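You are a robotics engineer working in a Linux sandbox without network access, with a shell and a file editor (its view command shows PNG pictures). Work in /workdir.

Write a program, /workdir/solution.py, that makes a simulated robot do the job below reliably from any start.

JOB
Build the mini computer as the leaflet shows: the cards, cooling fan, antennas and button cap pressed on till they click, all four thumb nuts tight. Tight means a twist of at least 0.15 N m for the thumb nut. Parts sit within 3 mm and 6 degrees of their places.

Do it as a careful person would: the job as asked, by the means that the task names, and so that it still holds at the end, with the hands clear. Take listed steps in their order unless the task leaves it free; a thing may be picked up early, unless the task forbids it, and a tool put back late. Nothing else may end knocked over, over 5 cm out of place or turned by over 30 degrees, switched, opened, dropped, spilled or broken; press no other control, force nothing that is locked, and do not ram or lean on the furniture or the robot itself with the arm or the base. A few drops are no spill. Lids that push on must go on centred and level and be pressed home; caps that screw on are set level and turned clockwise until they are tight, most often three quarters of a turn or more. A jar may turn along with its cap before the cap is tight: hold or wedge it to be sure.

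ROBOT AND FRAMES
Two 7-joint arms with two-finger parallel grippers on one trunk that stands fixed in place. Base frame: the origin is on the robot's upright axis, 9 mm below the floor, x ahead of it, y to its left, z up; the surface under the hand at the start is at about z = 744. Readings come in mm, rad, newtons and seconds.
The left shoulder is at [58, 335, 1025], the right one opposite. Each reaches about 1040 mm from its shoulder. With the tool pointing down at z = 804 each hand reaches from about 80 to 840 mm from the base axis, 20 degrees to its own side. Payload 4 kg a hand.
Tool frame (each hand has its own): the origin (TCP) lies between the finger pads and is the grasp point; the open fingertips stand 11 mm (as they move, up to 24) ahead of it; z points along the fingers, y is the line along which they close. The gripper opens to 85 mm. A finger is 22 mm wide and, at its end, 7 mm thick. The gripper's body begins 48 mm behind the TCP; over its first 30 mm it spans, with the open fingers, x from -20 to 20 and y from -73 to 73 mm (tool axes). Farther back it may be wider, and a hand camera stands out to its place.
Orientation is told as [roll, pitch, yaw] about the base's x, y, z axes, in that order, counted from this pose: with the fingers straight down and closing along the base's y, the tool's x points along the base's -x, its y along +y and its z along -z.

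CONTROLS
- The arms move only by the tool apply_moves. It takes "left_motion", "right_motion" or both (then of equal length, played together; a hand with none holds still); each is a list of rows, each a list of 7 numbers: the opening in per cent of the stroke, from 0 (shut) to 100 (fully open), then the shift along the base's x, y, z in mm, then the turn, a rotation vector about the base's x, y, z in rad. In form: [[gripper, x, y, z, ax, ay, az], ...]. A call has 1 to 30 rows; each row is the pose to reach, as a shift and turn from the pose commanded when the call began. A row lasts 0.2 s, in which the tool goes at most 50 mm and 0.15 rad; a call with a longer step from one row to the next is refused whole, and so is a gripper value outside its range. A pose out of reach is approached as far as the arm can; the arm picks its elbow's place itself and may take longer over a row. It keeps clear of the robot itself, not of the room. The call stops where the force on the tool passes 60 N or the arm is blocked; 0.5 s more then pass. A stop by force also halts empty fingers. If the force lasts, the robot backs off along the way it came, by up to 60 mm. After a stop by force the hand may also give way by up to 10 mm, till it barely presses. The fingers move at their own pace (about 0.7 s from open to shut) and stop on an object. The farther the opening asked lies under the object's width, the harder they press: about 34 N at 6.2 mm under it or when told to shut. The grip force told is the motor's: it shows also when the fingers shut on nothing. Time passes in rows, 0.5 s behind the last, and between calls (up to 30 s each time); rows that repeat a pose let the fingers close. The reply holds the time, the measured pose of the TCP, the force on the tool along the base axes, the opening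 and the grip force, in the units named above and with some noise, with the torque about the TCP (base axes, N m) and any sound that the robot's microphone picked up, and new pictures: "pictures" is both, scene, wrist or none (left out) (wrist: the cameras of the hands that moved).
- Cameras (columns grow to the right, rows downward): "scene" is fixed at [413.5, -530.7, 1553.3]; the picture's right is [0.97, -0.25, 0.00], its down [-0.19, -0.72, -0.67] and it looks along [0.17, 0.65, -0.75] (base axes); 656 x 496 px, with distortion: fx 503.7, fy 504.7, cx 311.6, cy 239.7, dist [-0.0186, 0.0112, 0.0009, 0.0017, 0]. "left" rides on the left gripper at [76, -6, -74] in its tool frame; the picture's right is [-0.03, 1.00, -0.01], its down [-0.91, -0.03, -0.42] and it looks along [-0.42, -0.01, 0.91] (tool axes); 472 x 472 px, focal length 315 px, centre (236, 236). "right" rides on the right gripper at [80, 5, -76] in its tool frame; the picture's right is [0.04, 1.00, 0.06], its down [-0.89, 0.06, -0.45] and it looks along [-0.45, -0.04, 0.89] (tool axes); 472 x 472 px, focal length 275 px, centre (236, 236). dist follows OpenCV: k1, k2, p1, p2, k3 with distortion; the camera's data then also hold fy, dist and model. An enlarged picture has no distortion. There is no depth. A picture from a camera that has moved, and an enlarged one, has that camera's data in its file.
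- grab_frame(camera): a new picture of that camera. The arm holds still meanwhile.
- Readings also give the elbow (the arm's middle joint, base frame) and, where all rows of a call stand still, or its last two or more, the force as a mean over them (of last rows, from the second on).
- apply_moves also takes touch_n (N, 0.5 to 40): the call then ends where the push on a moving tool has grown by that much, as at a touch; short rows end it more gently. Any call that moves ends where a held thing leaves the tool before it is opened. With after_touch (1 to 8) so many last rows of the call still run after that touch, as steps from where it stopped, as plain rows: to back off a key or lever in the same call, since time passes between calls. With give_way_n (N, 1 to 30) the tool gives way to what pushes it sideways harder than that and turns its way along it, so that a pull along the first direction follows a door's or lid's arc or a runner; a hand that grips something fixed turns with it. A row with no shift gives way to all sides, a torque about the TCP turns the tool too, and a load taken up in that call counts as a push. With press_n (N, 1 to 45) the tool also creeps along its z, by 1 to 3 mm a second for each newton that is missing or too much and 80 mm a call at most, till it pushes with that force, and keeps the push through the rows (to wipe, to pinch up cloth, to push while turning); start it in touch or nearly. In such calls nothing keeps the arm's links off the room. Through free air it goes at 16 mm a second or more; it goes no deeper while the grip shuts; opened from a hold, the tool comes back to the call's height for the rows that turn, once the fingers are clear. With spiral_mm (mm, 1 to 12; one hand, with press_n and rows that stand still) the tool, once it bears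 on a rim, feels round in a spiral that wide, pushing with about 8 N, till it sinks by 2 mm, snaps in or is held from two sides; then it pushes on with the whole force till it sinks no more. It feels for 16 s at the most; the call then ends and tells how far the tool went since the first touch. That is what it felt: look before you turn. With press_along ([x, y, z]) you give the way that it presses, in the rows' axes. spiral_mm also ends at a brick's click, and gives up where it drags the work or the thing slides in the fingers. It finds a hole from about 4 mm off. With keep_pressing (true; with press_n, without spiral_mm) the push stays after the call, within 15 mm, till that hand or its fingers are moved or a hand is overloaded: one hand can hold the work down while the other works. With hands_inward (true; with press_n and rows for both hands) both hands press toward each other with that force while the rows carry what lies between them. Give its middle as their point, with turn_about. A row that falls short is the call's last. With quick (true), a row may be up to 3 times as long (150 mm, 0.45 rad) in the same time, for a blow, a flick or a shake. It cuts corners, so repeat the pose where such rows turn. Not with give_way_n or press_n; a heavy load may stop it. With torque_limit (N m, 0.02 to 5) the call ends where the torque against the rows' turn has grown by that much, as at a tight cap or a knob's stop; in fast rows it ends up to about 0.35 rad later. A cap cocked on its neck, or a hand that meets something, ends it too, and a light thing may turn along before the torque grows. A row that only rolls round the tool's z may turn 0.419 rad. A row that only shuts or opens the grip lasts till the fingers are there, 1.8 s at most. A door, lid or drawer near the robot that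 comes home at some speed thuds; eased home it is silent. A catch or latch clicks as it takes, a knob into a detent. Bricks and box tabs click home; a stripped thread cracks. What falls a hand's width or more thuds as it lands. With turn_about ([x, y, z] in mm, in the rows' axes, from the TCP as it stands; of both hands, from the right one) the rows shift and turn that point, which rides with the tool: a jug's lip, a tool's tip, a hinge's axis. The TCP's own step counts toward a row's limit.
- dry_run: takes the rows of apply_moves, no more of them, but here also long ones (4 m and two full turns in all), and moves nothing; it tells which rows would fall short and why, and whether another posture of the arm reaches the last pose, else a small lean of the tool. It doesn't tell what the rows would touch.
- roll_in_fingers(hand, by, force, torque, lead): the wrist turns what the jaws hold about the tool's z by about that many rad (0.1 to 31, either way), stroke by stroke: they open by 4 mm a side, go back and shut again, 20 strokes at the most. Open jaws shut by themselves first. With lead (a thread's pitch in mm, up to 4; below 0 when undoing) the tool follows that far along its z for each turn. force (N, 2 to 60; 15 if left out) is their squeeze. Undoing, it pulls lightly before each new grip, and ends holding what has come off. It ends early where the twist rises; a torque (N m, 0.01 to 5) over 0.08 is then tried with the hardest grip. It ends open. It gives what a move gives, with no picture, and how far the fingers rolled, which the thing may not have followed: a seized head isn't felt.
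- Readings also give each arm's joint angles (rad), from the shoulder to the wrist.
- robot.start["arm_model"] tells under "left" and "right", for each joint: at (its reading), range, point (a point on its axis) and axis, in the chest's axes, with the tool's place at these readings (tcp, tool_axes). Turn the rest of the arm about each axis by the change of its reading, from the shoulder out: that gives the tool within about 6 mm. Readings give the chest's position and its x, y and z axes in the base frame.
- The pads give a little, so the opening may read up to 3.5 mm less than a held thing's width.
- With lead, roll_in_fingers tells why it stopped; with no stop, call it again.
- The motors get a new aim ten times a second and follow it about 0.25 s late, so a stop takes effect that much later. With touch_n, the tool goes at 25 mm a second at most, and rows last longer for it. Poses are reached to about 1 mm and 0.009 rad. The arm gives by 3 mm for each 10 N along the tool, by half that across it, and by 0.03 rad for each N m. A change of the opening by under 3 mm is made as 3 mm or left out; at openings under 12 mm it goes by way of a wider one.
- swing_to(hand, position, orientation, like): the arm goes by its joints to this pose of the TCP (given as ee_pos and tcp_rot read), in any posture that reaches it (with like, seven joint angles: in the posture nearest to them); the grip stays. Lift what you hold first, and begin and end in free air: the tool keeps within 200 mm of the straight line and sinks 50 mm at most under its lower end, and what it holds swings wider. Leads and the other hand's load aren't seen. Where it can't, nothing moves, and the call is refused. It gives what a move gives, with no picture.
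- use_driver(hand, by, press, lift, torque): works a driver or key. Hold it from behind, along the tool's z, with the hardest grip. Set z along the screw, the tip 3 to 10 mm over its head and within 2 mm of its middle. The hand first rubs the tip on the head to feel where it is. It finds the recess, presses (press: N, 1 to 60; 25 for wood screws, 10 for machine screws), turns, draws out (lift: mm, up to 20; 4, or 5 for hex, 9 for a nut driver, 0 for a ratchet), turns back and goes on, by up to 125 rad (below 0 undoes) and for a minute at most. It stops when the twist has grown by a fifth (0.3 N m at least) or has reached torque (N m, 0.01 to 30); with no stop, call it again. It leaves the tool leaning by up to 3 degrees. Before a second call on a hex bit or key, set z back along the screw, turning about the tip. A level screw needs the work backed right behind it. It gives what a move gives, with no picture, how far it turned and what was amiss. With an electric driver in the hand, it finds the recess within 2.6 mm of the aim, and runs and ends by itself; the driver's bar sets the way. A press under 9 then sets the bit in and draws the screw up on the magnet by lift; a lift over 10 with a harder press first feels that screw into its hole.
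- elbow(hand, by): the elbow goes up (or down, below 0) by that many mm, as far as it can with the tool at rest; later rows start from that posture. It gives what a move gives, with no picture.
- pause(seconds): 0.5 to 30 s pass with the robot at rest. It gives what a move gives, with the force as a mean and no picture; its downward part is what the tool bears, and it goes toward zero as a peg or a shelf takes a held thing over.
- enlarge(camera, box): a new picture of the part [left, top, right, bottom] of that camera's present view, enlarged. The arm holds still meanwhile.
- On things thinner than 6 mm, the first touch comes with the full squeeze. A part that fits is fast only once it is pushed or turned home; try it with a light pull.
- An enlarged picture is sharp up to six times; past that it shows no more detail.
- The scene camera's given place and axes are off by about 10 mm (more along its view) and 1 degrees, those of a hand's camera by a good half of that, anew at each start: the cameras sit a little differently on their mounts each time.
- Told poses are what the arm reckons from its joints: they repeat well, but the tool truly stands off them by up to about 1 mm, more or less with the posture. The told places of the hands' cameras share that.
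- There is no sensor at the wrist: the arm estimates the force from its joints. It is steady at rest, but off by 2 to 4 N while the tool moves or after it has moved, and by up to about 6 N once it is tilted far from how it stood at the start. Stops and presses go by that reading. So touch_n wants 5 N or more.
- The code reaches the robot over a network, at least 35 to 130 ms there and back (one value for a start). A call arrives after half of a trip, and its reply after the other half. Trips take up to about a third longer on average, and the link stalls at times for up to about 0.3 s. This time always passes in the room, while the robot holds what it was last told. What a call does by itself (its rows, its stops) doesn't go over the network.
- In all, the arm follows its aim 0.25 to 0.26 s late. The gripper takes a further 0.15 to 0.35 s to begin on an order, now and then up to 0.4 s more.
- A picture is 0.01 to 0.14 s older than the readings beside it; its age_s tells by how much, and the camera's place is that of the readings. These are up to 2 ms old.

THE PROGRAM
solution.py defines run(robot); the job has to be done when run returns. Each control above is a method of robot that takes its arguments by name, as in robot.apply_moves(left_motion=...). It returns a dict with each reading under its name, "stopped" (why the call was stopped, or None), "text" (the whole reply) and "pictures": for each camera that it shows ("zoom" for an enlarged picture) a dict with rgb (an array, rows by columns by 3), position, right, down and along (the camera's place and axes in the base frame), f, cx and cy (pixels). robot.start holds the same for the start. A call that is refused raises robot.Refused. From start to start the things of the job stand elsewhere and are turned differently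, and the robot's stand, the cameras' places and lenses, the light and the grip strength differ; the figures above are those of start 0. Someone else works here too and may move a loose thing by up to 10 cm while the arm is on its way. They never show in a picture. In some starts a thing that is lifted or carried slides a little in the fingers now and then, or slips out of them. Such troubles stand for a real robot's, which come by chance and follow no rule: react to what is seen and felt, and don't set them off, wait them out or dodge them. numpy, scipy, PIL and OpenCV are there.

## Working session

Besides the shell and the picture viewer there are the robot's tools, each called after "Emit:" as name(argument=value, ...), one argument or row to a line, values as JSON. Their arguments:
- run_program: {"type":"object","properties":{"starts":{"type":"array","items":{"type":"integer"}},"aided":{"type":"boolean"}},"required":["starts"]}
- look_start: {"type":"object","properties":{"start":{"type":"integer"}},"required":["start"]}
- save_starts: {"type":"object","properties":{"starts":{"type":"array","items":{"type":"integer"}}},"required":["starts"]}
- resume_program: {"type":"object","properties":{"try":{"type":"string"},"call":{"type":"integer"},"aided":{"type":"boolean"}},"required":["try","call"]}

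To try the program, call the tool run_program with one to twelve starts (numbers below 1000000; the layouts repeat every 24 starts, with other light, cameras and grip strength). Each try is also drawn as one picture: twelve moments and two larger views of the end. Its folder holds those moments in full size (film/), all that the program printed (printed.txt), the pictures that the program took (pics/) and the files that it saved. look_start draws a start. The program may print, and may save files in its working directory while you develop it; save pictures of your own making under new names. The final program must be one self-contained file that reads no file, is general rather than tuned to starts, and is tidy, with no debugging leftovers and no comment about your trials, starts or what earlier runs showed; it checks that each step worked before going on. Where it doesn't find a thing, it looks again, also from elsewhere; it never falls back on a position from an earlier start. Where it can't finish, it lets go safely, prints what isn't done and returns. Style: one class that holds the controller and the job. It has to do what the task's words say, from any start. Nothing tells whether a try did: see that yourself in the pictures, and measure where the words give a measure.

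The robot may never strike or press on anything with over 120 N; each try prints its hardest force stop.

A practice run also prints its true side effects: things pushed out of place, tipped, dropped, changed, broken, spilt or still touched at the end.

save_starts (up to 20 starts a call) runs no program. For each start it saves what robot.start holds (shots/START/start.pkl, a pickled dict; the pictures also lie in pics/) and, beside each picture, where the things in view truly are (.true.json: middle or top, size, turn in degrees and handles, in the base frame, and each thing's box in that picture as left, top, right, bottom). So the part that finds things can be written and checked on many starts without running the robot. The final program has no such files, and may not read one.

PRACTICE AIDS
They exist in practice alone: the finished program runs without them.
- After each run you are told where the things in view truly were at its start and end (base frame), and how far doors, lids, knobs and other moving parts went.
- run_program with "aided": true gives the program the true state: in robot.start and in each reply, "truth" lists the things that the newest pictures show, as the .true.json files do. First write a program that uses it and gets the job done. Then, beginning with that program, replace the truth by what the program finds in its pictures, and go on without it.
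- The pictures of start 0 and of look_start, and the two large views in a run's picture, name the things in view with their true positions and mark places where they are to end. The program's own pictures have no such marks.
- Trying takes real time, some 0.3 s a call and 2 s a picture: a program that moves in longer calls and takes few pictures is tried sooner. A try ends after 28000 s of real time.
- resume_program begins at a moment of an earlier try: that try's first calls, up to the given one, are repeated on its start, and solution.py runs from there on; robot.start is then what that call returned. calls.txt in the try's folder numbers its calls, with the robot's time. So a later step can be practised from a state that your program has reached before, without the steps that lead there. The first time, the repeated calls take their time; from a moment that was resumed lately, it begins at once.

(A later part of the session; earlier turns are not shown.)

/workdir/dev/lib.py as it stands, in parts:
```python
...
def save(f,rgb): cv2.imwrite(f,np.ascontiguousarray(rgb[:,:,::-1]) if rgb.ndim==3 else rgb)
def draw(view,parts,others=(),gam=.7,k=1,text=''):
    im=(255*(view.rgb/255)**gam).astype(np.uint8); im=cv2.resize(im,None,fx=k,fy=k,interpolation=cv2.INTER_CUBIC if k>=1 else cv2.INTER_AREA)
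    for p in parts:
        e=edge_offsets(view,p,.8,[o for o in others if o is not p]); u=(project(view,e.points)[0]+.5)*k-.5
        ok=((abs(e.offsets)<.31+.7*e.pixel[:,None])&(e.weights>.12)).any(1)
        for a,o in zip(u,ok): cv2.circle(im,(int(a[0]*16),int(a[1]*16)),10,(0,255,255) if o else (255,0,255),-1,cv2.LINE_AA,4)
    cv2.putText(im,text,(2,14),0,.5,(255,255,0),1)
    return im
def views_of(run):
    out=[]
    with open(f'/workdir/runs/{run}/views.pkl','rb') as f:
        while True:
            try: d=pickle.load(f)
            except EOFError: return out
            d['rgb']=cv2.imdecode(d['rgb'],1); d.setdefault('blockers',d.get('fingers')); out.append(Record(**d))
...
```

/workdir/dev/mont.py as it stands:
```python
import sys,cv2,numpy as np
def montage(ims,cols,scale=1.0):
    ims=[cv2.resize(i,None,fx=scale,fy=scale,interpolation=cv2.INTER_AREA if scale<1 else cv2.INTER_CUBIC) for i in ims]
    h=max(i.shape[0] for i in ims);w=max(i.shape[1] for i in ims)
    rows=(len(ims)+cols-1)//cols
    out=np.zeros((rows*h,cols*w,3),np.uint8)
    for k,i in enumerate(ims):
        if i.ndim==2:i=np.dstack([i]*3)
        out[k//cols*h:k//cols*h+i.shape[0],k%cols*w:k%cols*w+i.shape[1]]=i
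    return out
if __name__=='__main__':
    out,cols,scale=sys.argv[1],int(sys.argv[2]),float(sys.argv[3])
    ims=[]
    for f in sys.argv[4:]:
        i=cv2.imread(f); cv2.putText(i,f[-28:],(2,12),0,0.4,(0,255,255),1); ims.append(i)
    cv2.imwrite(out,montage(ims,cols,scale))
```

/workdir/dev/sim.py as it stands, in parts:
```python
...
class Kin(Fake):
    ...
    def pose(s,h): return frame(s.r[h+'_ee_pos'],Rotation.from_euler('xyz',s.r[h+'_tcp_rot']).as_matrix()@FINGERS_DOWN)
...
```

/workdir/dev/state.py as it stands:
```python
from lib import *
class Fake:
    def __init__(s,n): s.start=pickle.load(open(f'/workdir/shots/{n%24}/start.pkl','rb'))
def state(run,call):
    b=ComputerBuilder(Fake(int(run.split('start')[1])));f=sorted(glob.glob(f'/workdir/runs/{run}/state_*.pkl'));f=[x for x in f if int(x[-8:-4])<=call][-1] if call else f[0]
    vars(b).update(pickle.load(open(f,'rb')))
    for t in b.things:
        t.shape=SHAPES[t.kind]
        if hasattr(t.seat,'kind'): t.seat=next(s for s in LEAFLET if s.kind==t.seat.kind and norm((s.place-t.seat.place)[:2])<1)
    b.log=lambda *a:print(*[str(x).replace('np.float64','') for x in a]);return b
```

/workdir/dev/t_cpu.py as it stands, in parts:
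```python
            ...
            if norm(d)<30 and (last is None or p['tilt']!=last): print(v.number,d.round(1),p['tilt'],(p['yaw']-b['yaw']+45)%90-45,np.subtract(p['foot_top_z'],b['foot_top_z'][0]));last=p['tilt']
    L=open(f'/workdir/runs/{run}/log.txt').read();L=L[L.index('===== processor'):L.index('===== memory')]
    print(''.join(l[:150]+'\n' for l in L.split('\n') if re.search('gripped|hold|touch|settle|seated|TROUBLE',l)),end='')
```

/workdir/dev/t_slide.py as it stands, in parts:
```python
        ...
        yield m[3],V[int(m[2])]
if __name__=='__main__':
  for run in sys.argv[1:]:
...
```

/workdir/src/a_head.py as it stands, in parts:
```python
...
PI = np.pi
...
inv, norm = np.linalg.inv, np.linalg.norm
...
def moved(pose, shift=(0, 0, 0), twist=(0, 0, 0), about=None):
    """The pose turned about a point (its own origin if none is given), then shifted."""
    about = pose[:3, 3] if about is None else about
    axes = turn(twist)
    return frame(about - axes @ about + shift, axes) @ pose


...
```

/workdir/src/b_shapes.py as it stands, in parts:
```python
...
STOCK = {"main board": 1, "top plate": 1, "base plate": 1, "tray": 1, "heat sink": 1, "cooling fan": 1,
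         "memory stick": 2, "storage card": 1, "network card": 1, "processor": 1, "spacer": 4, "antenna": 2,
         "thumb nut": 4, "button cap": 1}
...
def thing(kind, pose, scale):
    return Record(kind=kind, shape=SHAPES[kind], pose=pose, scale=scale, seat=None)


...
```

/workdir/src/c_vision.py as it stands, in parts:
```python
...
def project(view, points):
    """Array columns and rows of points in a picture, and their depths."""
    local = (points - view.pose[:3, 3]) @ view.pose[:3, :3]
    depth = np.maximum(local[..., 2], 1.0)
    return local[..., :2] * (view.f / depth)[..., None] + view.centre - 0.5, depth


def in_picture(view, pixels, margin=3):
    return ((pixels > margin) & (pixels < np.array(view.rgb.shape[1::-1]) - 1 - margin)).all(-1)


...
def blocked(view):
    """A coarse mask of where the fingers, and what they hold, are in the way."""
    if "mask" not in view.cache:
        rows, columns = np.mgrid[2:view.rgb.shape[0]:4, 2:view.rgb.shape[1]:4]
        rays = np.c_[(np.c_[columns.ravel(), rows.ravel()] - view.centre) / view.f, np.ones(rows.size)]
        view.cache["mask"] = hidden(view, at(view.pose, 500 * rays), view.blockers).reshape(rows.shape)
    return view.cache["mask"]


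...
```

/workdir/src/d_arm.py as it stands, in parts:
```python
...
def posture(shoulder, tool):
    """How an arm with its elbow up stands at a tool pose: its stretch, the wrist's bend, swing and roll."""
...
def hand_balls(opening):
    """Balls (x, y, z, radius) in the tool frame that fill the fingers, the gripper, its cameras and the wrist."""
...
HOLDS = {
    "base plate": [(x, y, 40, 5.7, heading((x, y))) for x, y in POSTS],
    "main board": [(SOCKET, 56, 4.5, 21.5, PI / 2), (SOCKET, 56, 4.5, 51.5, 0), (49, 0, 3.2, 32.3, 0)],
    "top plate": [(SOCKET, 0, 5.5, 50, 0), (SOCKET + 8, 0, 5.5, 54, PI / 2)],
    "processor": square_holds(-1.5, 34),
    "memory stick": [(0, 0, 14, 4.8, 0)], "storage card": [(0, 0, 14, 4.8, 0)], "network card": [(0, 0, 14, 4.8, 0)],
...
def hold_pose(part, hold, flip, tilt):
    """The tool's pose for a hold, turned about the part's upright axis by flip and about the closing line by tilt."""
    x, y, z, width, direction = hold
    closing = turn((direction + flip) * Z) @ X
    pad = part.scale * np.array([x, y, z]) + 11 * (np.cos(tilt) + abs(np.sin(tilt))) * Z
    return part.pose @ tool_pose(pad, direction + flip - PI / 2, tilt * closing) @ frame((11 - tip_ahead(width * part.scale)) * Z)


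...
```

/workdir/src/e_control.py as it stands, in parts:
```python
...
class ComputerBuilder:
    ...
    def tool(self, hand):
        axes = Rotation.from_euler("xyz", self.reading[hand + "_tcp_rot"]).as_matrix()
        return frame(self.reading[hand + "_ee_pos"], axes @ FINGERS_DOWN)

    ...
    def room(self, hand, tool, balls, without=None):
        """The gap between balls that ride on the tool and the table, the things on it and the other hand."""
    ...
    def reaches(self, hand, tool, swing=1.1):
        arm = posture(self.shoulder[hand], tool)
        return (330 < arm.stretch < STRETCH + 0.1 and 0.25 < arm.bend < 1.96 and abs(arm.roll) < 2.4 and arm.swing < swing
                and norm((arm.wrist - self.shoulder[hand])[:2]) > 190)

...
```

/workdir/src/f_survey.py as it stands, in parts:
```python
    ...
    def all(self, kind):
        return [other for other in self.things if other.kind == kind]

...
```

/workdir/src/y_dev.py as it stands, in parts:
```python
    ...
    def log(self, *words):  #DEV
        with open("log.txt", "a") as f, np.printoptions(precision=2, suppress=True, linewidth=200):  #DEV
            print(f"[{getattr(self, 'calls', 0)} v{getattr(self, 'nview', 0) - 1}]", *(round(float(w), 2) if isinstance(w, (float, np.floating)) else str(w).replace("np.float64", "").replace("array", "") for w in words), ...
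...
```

View /workdir/view/a.png

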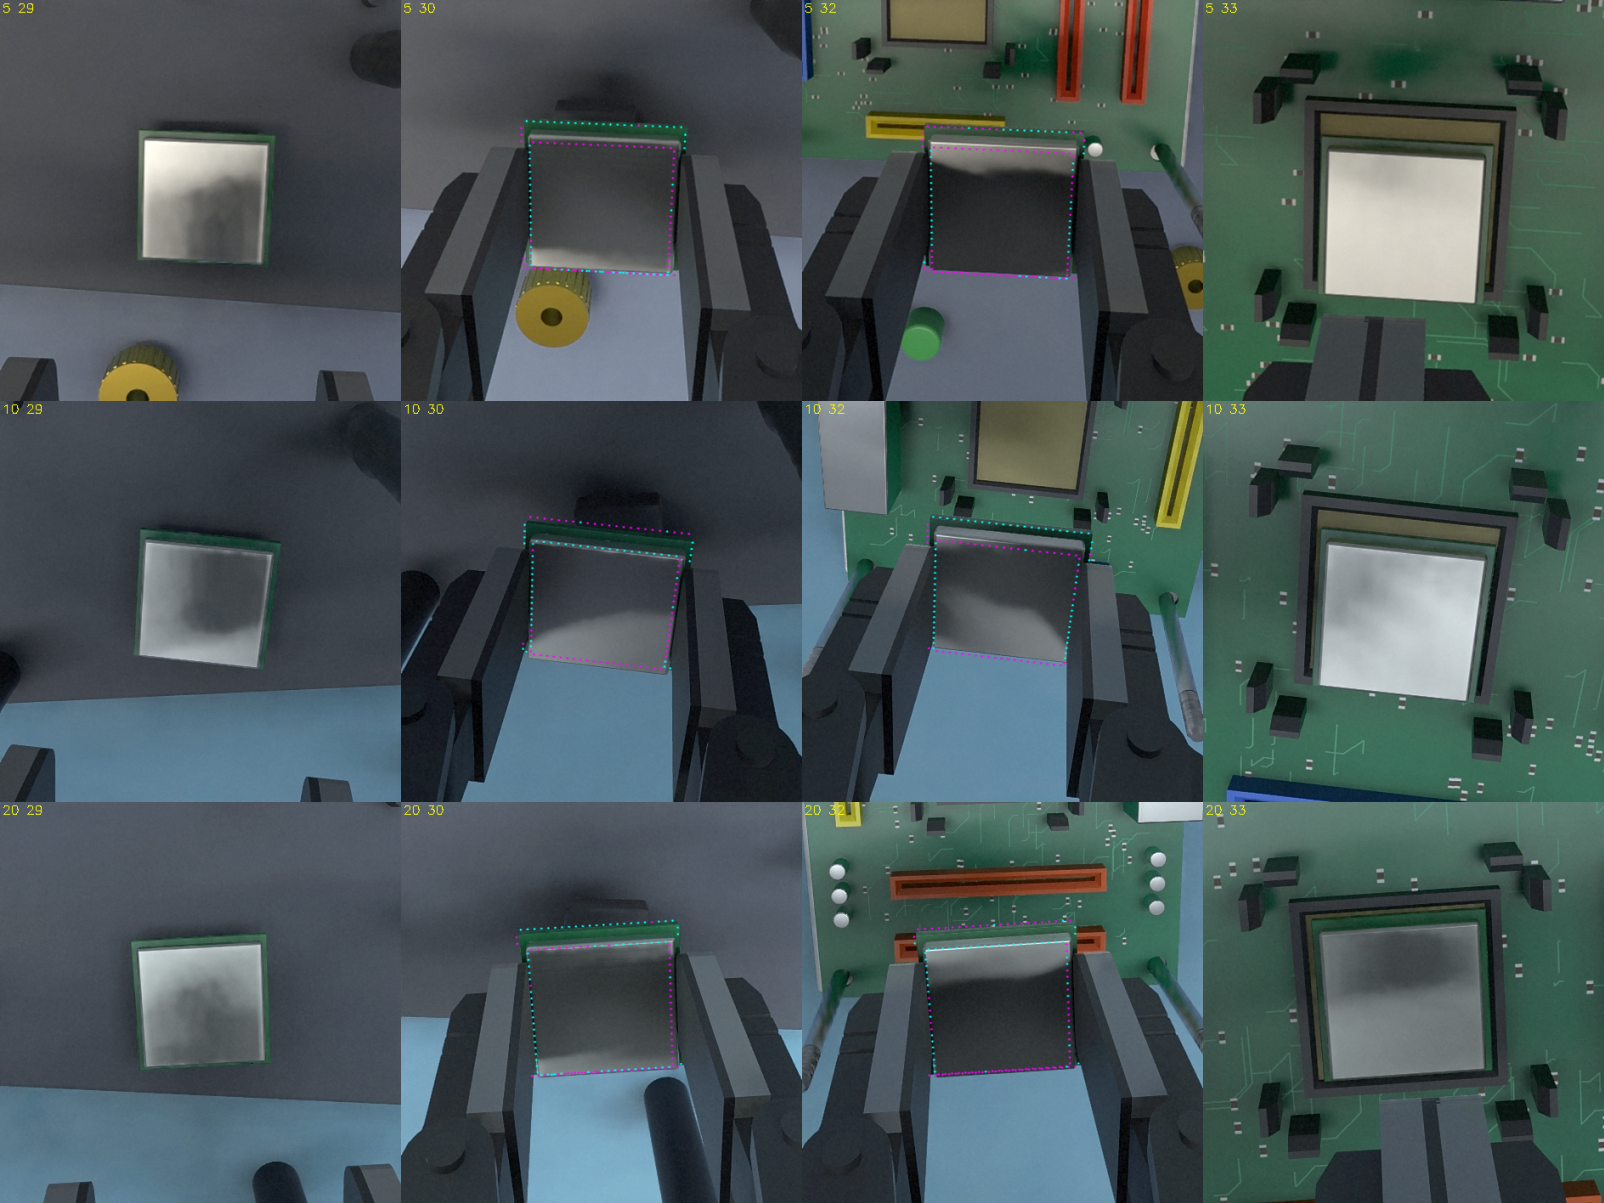

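```bash
cd /workdir/dev && grep -h -E "v(99|100|101|102|103|123|126)\] " ../runs/020_start9/log.txt | cut -c1-170; grep -h -E "v(100|101|102|103|104|118|121)\] " ../runs/020_start10/log.txt | cut -c1-170; cat > t.py <<'E'
from lib import *
out=[]
for s,a,b in ((9,99,102),(9,123,126),(10,100,103),(4,34,36),(11,48,49),(9,24,27)):
    V=views_of(f'020_start{s}')
    for n in (a,b):
        v=V[n];P=[thing(k,v.tool@(V[a].held or v.held)[0][1],sc) for k,ih,sc in v.held]
        out.append(draw(v,P,text=f'{s} {n}'))
save('/workdir/view/a.png',montage(out,4,.85))
E
python3 t.py
```

```text
[335 v99] hold top plate [ 0.02  0.59 -0.54] [ 0.26  0.2  -0.25] 1.0 [ 0.05  0.57 -0.54] [ 0.27  0.22 -0.22] 1.0 w 49.6
[335 v99] lookout 0.67 [-126.91    0.     70.  ]
[337 v100] work main board [0.43 1.11] -0.06 0.34 0.88 130
[338 v101] mark posts [-0.18  0.54] 0.32 0.9 40
[339 v102] hold top plate [-0.08 -0.21  0.15] [-0.06  0.03  0.22] 1.0 [-0.23 -0.16  0.14] [-0.06  0.02  0.08] 1.0 w 49.6
[342 v102] touch [ 0.46 -0.27  0.22] [0.1, 0.2, 3.0]
[345 v103] seated [ 0.67 -0.21  0.32] [-0.07 -0.08 -0.12] 1.0
[345 v103] ===== thumb nut
[345 v103] plan right 4 0.13 [ 544.99 -209.15  739.49] [ 680.08 -100.33  812.08] ((-3.1415926535897847), ([-0.  , -0.15,  0.  ])) ((-2.8380230063607605), ([ 0.04, -0.14, 
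[433 v123] hold thumb nut [ 0.02 -0.17 -0.75] [-0.    0.02  0.34] 0.89 [ 1.82 -1.52 -0.74] [-0.   -0.1   0.04] 0.92 w 20.8
[433 v123] SLID 2.51
[433 v123] lookout 0.28 [-25.47  25.47   0.  ]
[437 v126] hold thumb nut [-0.04  0.12  0.3 ] [-0.   -0.01 -0.24] 0.78 [ 0.25 -0.03  0.3 ] [-0.03 -0.38 -2.93] 0.8 w 20.8
[440 v126] apply_moves stopped in row 7 (left hand): TOUCH
[440 v126] touch [0.11 0.09 3.13] [-0.2, -0.2, 2.7]
[441 v126] apply_moves the left tool went since the first touch: [-2.5, 1.6, -5.4] | stopped in row 6 (left hand): it sank and bears again, or is held from two sides; the
[441 v126] spiral [-2.29  1.69 -2.27] [-0.6, -1.3, 2.9]
[342 v100] hold thumb nut [ 0.02 -0.23  0.22] [ 0.   -0.05  0.39] 0.94 [ 1.58 -1.59  0.21] [ 0.   -0.02 -0.85] 0.94 w 19.4
[342 v100] lookout 0.22 [-25.57 -25.57   0.  ]
[345 v101] work top plate [ 0.3  -0.74] 0.23 0.52 1.0 279
[346 v102] mark posts [-0.55  0.5 ] 0.0 0.92 26
[347 v103] hold thumb nut [0.02 0.18 0.03] [ 0.   -0.04  0.37] 0.75 [ 3.35 -2.62  0.12] [ 0.01 -0.47 -5.68] 0.79 w 19.4
[347 v103] SLID 5.52
[350 v103] touch [0.32 0.41 1.77] [0.7, 0.4, 5.9]
[353 v104] seated [ 0.41 -1.08 -4.14] [ 0.03 -0.02 -0.  ] 0.08
[353 v104] ===== tighten
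[353 v104] brace left 15.61 [547.26 -94.62 804.84] ((-1.281757708117853), ([ 0.77,  0.23, -0.  ]))
[357 v104] apply_moves stopped in row 11 (right hand): TOUCH
[423 v118] hold thumb nut [ 0.02 -0.16  0.59] [-0.   -0.03 -0.05] 0.75 [ 1.62 -1.48  0.51] [-0.01 -0.11  3.55] 0.85 w 20.9
[423 v118] SLID 3.0
[423 v118] lookout 0.24 [36.17  0.    0.  ]
[428 v121] hold thumb nut [-0.04 -0.02 -0.25] [ 0.01  0.06 -0.31] 0.75 [-0.4   0.25 -0.23] [ 0.02  0.2  -0.57] 0.73 w 20.9
[431 v121] touch [-0.78 -0.33 -1.57] [-0.5, 1.0, 2.2]
```

View /workdir/view/a.png

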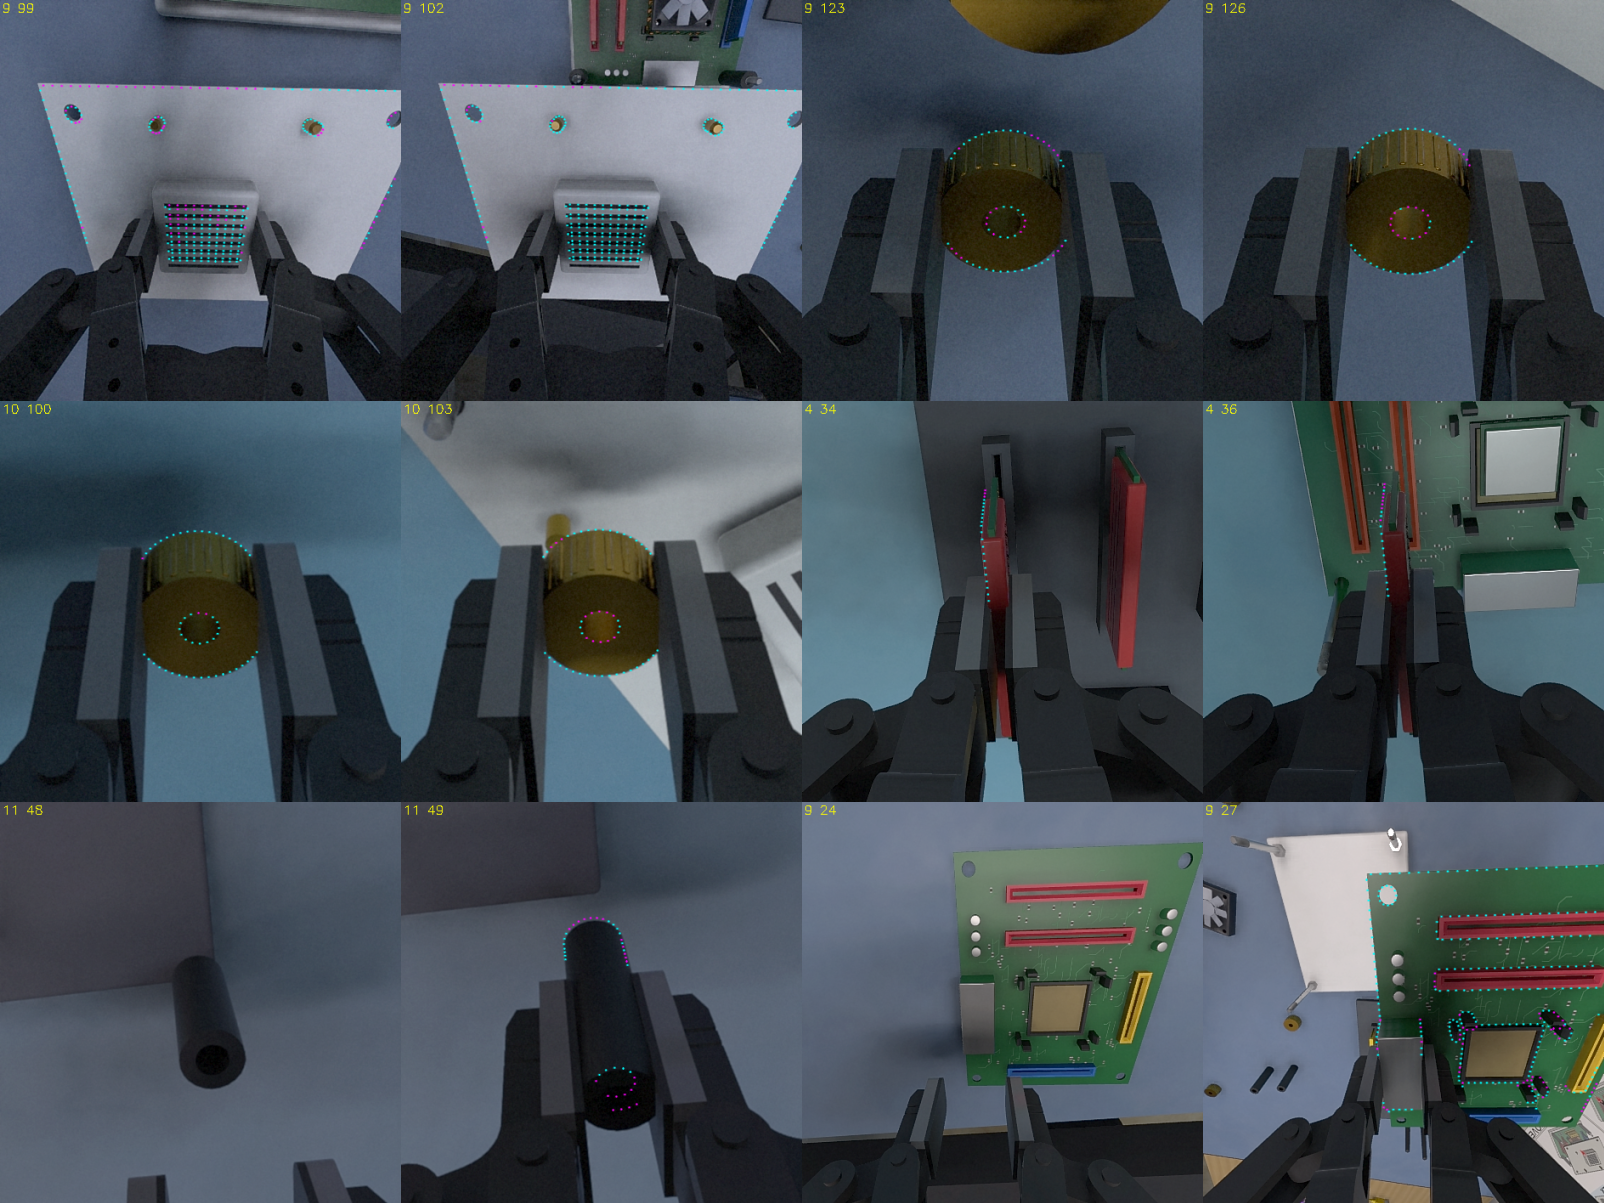

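```bash
cd /workdir && for s in 11 16 19 20; do echo "--- $s"; grep -h -E "TROUBLE|arm can't|tight way|short of|pressed" runs/020_start$s/log.txt | cut -c1-150; done; sed -n '103,108p;484,487p' runs/020_start9/trace.txt | cut -c1-330; grep -E "^\[48[0-6] " runs/020_start9/log.txt | cut -c1-200;  sed -n '394,400p' runs/020_start10/trace.txt | cut -c1-230; grep -E "brace" runs/020_start10/log.txt | cut -c1-200
```

```text
--- 11
[119 v37] pressed True [-1.78  1.65 -0.53] [-8.6, -15.6, 44.5]
--- 16
[118 v37] pressed True [ 0.97  0.48 -0.73] [-3.3, -3.5, 20.9]
--- 19
[118 v37] pressed True [ 0.88  1.37 -0.69] [-5.9, -2.0, 20.5]
[366 v104] TROUBLE stopped in row 7 (right hand): the held thing left the tool; the commanded pose is now the measured one
--- 20
[116 v37] pressed True [ 0.63  0.74 -0.74] [-4.0, -0.1, 18.7]
[387 v112] TROUBLE the button cap isn't where it was
103 apply_moves right {'right_motion': 4, 'touch_n': 7} t 250.2 [732.8, -185.9, 786.5] [0.003, 0.155, -2.931] F [0.9, -0.2, -0.2] T [0.15, 0.09, 0.12] w 14.0 0.1 q [0.278, 1.037, 0.161, 1.023, -0.169, 0.937, 0.094] [410.0, -236.1, 1238.2] 
104 apply_moves right {'right_motion': 2} t 251.8 [732.8, -185.8, 786.7] [0.003, 0.155, -2.931] F [0.5, 0.2, -0.1] T [0.11, 0.04, 0.15] w 4.8 53.7 q [0.278, 1.037, 0.161, 1.025, -0.169, 0.937, 0.094] [410.0, -236.1, 1238.2] 
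105 apply_moves right {'right_motion': 7} t 253.7 [733.3, -186.2, 811.8] [0.003, 0.155, -2.931] F [-0.5, 1.4, -1.4] T [-0.15, -0.07, -0.04] w 4.8 53.7 q [0.278, 1.005, 0.162, 1.004, -0.162, 0.988, 0.089] [404.0, -238.0, 1248.9] 
106 enlarge right {'camera': 'right', 'box': [123, 190, 345, 412]} t 253.7 [733.3, -186.2, 811.8] [0.003, 0.155, -2.931] F [-0.5, 1.4, -1.4] T [-0.15, -0.07, -0.04] w 4.8 53.7 q [0.278, 1.005, 0.162, 1.004, -0.162, 0.988, 0.089] [404.0, -238.0, 1248.9] 
107 apply_moves right {'right_motion': 23} t 255.3 [733.5, -186.0, 902.6] [0.003, 0.155, -2.931] F [1.6, 2.0, 0.4] T [-0.27, 0.11, -0.09] w 0.0 45.6 q [0.274, 0.918, 0.169, 0.887, -0.145, 1.19, 0.072] [383.9, -244.1, 1278.8] ['stopped in row 4 (right hand): the held thing left the tool; the commanded pose is now the measured one
108 grab_frame right {'camera': 'right'} t 255.3 [733.5, -186.0, 902.6] [0.003, 0.155, -2.931] F [1.6, 2.0, 0.4] T [-0.27, 0.11, -0.09] w 0.0 45.6 q [0.274, 0.918, 0.169, 0.887, -0.145, 1.19, 0.072] [383.9, -244.1, 1278.8] 
484 apply_moves left {'left_motion': 2} t 1482.8 [572.5, -134.1, 863.9] [0.005, 0.14, 2.936] F [-0.3, 0.4, 0.0] T [-0.1, -0.18, 0.13] w 0.0 42.8 q [0.78, 0.988, 0.04, 0.857, 0.038, 1.175, -0.567] [314.2, 86.9, 1256.1] 
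485 apply_moves left {'left_motion': 18} t 1487.0 [599.3, 23.1, 841.4] [0.796, 0.049, 2.714] F [0.0, -0.1, 2.7] T [0.34, -0.06, 0.24] w 0.0 43.2 q [-0.028, 1.11, -0.44, 1.082, -0.424, 1.18, 0.44] [435.2, 346.0, 1213.9] 
486 apply_moves left {'left_motion': 12, 'touch_n': 7} t 1489.9 [599.6, 24.6, 824.2] [0.798, 0.049, 2.714] F [-1.8, -0.4, 6.8] T [0.43, -0.03, 0.18] w 0.0 43.0 q [-0.03, 1.138, -0.44, 1.084, -0.422, 1.161, 0.461] [440.0, 346.9, 1203.9] 
487 apply_moves left {'left_motion': 11} t 1492.7 [599.2, 24.0, 906.1] [0.796, 0.049, 2.713] F [-0.6, -1.5, 1.3] T [0.37, -0.19, 0.06] w 0.0 43.0 q [-0.028, 1.021, -0.447, 1.047, -0.429, 1.274, 0.367] [416.8, 346.0, 1247.0] 
[480 v135] touch [-0.14  0.26 -0.65] [-1.0, 1.1, 3.0]
[483 v136] seated [-0.18  0.03 -0.84] [ 0.14  0.02 -0.  ] 0.95
[483 v136] ===== tighten
[483 v136] brace right 32.0 [585.74  15.61 805.39] ((2.6964815657478005), ([-0.74,  0.29,  0.  ]))
[486 v136] TROUBLE the fingertips found nothing to press on
394 apply_moves left {'left_motion': 2} t 1011.5 [561.5, -146.6, 863.7] [0.002, 0.148, 2.41] F [2.0, -0.5, 1.5] T [0.21, 0.26, -0.16] w 0.0 69.8 q [0.744, 0.969, -0.04, 0.906, 0.04, 1.121, -0.047] [318.8, 99.1, 1262.9] 
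395 apply_moves left {'left_motion': 20} t 1016.2 [685.4, -35.3, 840.2] [0.801, 0.054, -2.874] F [1.1, 2.0, 2.4] T [-0.01, 0.2, -0.22] w 0.0 69.2 q [0.042, 1.014, -0.442, 1.34, -0.688, 0.49, 0.113] [416.0, 321.0, 1250.1] 
396 apply_moves left {'left_motion': 11, 'touch_n': 7} t 1019.0 [685.5, -35.9, 825.2] [0.805, 0.054, -2.885] F [0.2, 4.0, 7.0] T [-0.06, 0.37, -0.29] w 0.0 69.4 q [0.033, 1.047, -0.457, 1.335, -0.686, 0.476, 0.143] [423.0, 324.0, 
397 apply_moves left {'left_motion': 10} t 1021.5 [685.2, -35.6, 903.5] [0.801, 0.054, -2.883] F [1.3, 1.6, 3.3] T [0.07, 0.12, -0.4] w 0.0 69.1 q [0.068, 0.906, -0.389, 1.306, -0.658, 0.607, 0.002] [389.1, 313.1, 1285.9] 
398 apply_moves left {'left_motion': 5} t 1023.2 [685.1, -35.6, 840.6] [0.796, 0.045, -2.876] F [2.6, 2.1, -0.2] T [-0.36, 0.12, -0.42] w 0.0 69.5 q [0.049, 1.012, -0.433, 1.33, -0.677, 0.506, 0.093] [414.9, 318.9, 1249.9] 
399 apply_moves left {'left_motion': 12, 'touch_n': 7} t 1026.4 [686.1, -34.9, 825.3] [0.799, 0.052, -2.876] F [3.4, 4.0, 3.1] T [-0.17, 0.32, -0.44] w 0.0 69.5 q [0.035, 1.044, -0.456, 1.339, -0.682, 0.471, 0.131] [422.1, 322.9, 
400 apply_moves left {'left_motion': 6, 'press_n': 14, 'press_along': [0, 0, -1], 'keep_pressing': True} t 1028.1 [686.2, -34.9, 825.2] [0.805, 0.054, -2.878] F [-0.6, 6.4, 14.2] T [-0.18, 0.43, -0.47] w 0.0 69.0 q [0.028, 1.047, 
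[353 v104] brace left 15.61 [547.26 -94.62 804.84] ((-1.281757708117853), ([ 0.77,  0.23, -0.  ]))
[393 v113] brace right 29.44 [679.99 -50.31 804.84] ((-2.8988492670372272), ([-0.76, -0.25,  0.  ]))
[397 v113] brace right 29.44 [679.99 -50.31 804.84] ((-2.8988492670372272), ([-0.76, -0.25,  0.  ]))
[434 v122] brace left 26.48 [679.96 -52.9  804.84] ((-2.8134866993586733), ([ 0.77,  0.2 , -0.  ]))
[473 v131] brace right 12.33 [548.36 -92.49 804.84] ((-2.362340159019152), ([-0.3 , -0.34,  0.  ]))
[478 v131] brace right 12.33 [548.36 -92.49 804.84] ((-2.362340159019152), ([-0.3 , -0.34,  0.  ]))
[481 v131] brace right 12.33 [548.36 -92.49 804.84] ((-2.362340159019152), ([-0.3 , -0.34,  0.  ]))
```

```bash
cd /workdir/dev && cat > drops.py <<'E'
from state import *
def drops(runs=('020_start11','020_start16','020_start19','020_start20')):
    for run in runs:
        V=views_of(run);L=open(f'/workdir/runs/{run}/log.txt').read()
        for m in re.finditer(r'\[(\d+) v(\d+)\] DROP',L):
            n=int(m[2]);b=state(run,int(m[1]));k=b.drop[0]
            W=[]
            for v in V[n+1:n+4]:
                if v.width<80 or abs(v.f-b.focal[v.hand])>1: break
                W.append(v)
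            before={}
            for v in V[:n+1]:
                for t in v.truth or []:
                    if t['name']==k: before[tuple(t['centre'])]=t
            T=[t for v in W for t in v.truth or [] if t['name']==k]
            new=[t for t in T if min(norm(np.subtract(t['centre'],c)) for c in before)>2.5] or [t for t in T if STOCK[k]==1]
            yield Record(run=run,call=int(m[1]),n=n,b=b,kind=k,views=W,true=new[-1] if new else None,V=V)
if __name__=='__main__':
    out=[]
    for d in drops():
        t=d.true
        if not t: print(d.run[-2:],d.kind,'not in view',len(d.views));continue
        c=np.array(t['centre']);vs=[v for v in d.views if in_picture(v,project(v,c)[0],10)]
        if not vs: print(d.run,d.kind,'edge');continue
        v=min(vs,key=lambda v:norm(project(v,c)[0]-(236,200)));u,z=project(v,c);h=55*v.f/z
        im=cv2.warpAffine(draw(v,[]),np.array([[h/75,0,u[0]-h],[0,h/75,u[1]-h]]),(150,150),flags=cv2.WARP_INVERSE_MAP+cv2.INTER_CUBIC)
        cv2.putText(im,f"{d.run[-2:]} {d.kind[:7]} t{t['tilt']} d{norm(c[:2]-d.b.drop[1][:2]):.0f}",(1,10),0,.38,(255,255,0),1);out.append((d.kind,im))
    save('/workdir/view/a.png',montage([i for k,i in sorted(out,key=lambda a:a[0])],10,1))
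E
python3 drops.py
```

```text
11 antenna not in view 3
11 antenna not in view 2
11 thumb nut not in view 3
11 thumb nut not in view 2
11 button cap not in view 3
16 antenna not in view 3
16 antenna not in view 3
16 thumb nut not in view 2
16 thumb nut not in view 2
16 button cap not in view 3
19 antenna not in view 2
19 antenna not in view 3
19 thumb nut not in view 2
19 button cap not in view 3
20 antenna not in view 3
20 antenna not in view 3
20 thumb nut not in view 3
20 thumb nut not in view 3
```

View /workdir/view/a.png

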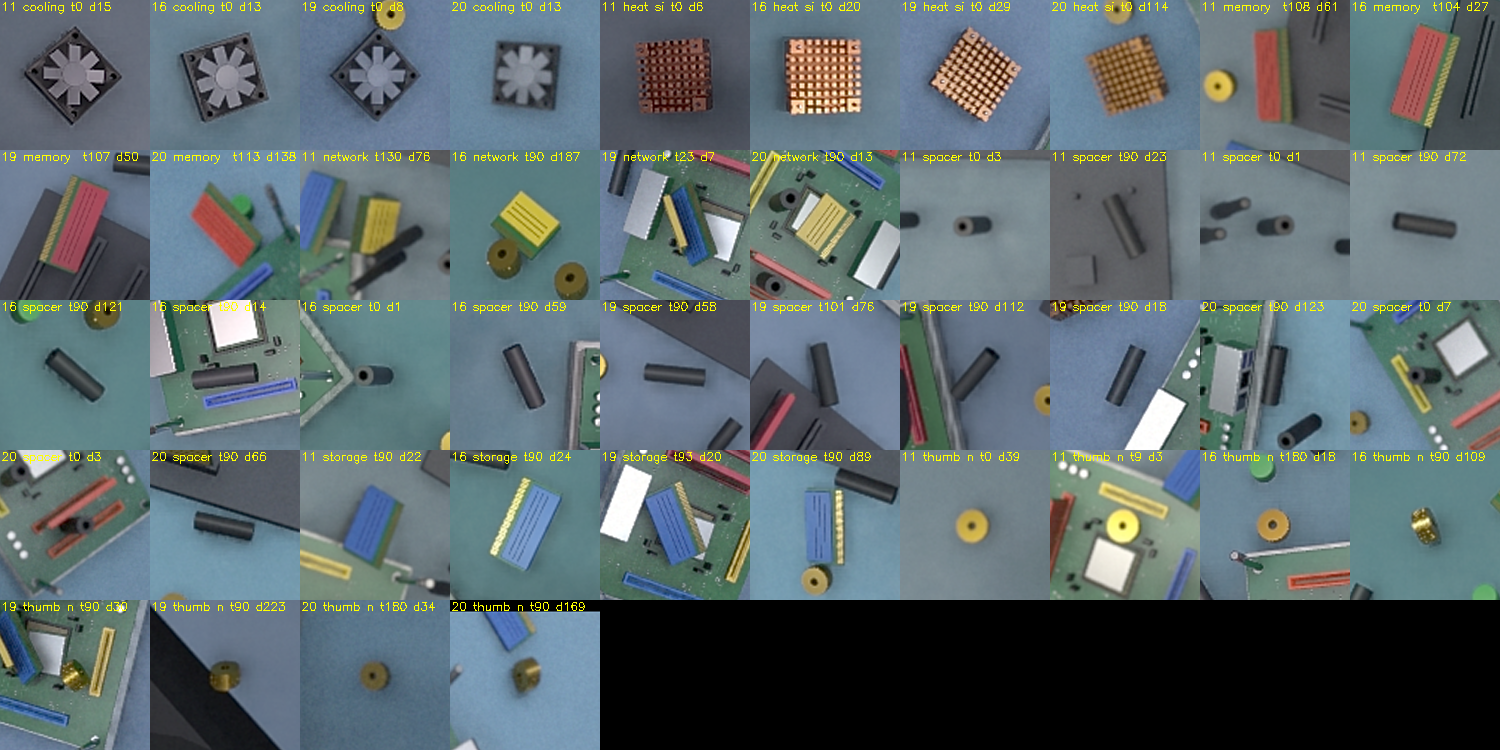

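```bash
cd /workdir && awk -F'[][ ]' '$2>=300 && $2<=341' runs/020_start5/log.txt | cut -c1-190; cd dev; cat > t.py <<'E'
from state import *
b=state('020_start4',999);p=[t for t in b.all('spacer') if not t.seat][0];print(p.pose[:3,3],b.all('leaflet')[0].pose)
for tilt in np.arange(0,1.3,.15):
    r=[]
    for hold,flip,sg in product(HOLDS['spacer'],(0,PI),(1,-1)):
        tool=hold_pose(p,hold,flip,sg*tilt)
        if b.reaches('right',tool): r.append((round(b.room('right',tool,hand_balls(23),p),1),round(posture(b.shoulder['right'],moved(tool,75*Z)).stretch)))
    print(round(tilt,2),[(float(a),c) for a,c in sorted(r)[::-1][:4]])
V=views_of('020_start5');out=[]
for n in (89,90,91,92,93):
    v=V[n];out.append(draw(v,[thing(k,v.tool@ih,sc) for k,ih,sc in v.held]+[thing('posts',*t[1:]) for t in V[n+1].things if t[0]=='base plate'],text=str(n)))
v=views_of('020_start4')[2];out.append(draw(v,[p,b.all('leaflet')[0]]))
save('/workdir/view/a.png',montage(out,3,1))
E
python3 t.py
```

```text
[300 v87] touch [0.28 0.48 0.17] [-2.3, -2.2, 2.6]
[303 v88] seated [-0.11  0.29 -0.46] [-0.04  0.03  0.  ] 0.97
[303 v88] ===== top plate
[303 v88] plan left 1 0.52 [609.57 158.14 730.1 ] [633.5  -44.61 793.01] ((-2.383818429265815), ([ 0., -0.,  0.])) ((1.6662867214612904), ([-0., -0.,  0.]))
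[307 v89] look top plate [ 0.05  0.13 -0.  ] -0.02 0.64 1.0
[311 v89] gripped 53.1 51.47 91.6 [-0.09  0.72  0.61]
[313 v90] hold top plate [ 0.06 -0.14  0.1 ] [ 0.08  0.04 -0.06] 1.0 [ 0.16 -0.16  0.1 ] [0.08 0.04 0.01] 1.0 w 53.1
[313 v90] lookout 0.75 [-89.59 -89.59  70.  ]
[316 v91] work main board [0. 0.] -0.0 0.0 0.0 0
[316 v91] work main board [4.83 8.4 ] -1.28 0.05 0.93 13
[317 v92] mark posts [-0.66  0.85] 0.08 0.4 42
[318 v93] hold top plate [ 0.06  0.12 -0.29] [ 0.05 -0.06 -0.09] 1.0 [ 0.15  0.1  -0.3 ] [ 0.05 -0.06 -0.01] 1.0 w 53.1
[321 v93] apply_moves stopped in row 7 (left hand): TOUCH
[321 v93] touch [ 0.72 -0.08 14.28] [0.4, 1.0, -3.2]
[322 v93] apply_moves the left tool went since the first touch: [-0.8, -2.2, -0.6]
[322 v93] spiral [-0.08 -2.48 13.78] [1.9, 3.3, 5.5]
[322 v93] TROUBLE the top plate doesn't go into its seat
[323 v93] lookout 0.77 [-89.59 -89.59  70.  ]
[325 v94] work main board [0. 0.] 0.0 0.0 0.0 0
[325 v94] work main board [ 6.02 -1.84] 0.08 0.04 0.93 13
[326 v95] mark posts [-0.83  0.45] 0.51 0.19 48
[327 v96] hold top plate [-0.31 -0.31  0.65] [-0.04  0.04  0.21] 1.0 [-0.73 -0.23  0.66] [-0.04  0.03 -0.13] 1.0 w 53.1
[330 v96] apply_moves stopped in row 7 (left hand): TOUCH
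[330 v96] touch [ 0.22 -0.72 14.08] [0.2, 1.0, -4.3]
[331 v96] apply_moves the left tool went since the first touch: [11.1, 2.2, -0.4]
[331 v96] spiral [11.32  1.58 13.48] [-1.5, 0.3, 2.8]
[331 v96] TROUBLE the top plate doesn't go into its seat
[332 v96] lookout 0.76 [-89.59 -89.59  70.  ]
[334 v97] work main board [0. 0.] -0.0 0.0 0.0 0
[334 v97] work main board [8.73 5.72] 1.43 0.08 0.88 16
[335 v98] mark posts [0. 0.] 0.0 0.0 39
[336 v99] hold top plate [-0.16 -0.02 -0.72] [-0.05  0.38  0.37] 1.0 [-0.38  0.02 -0.72] [-0.04  0.38  0.21] 1.0 w 53.1
[339 v99] apply_moves stopped in row 7 (left hand): TOUCH
[339 v99] touch [ 0.15  0.24 13.42] [0.2, 2.2, -1.0]
[340 v99] apply_moves the left tool went since the first touch: [-2.5, 2.7, -1.5]
[340 v99] spiral [-2.35  2.94 12.02] [2.7, 2.6, 2.4]
[340 v99] TROUBLE the top plate doesn't go into its seat
[341 v99] lookout 0.73 [-89.59 -89.59  70.  ]
[ 898.796 -258.129  728.806] [[  0.5     0.043  -0.865 807.617]
 [ -0.021   0.999   0.037 -21.653]
 [  0.866   0.      0.5   736.   ]
 [  0.      0.      0.      1.   ]]
0.0 []
0.15 []
0.3 []
0.45 [(-21.2, 725), (-34.9, 711)]
0.6 [(-17.0, 686), (-17.0, 686), (-34.6, 666), (-49.9, 707)]
0.75 [(-13.2, 651), (-13.2, 651), (-50.0, 677), (-50.0, 677)]
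0.9 [(-2.6, 727), (-2.6, 727)]
1.05 []
1.2 []
```

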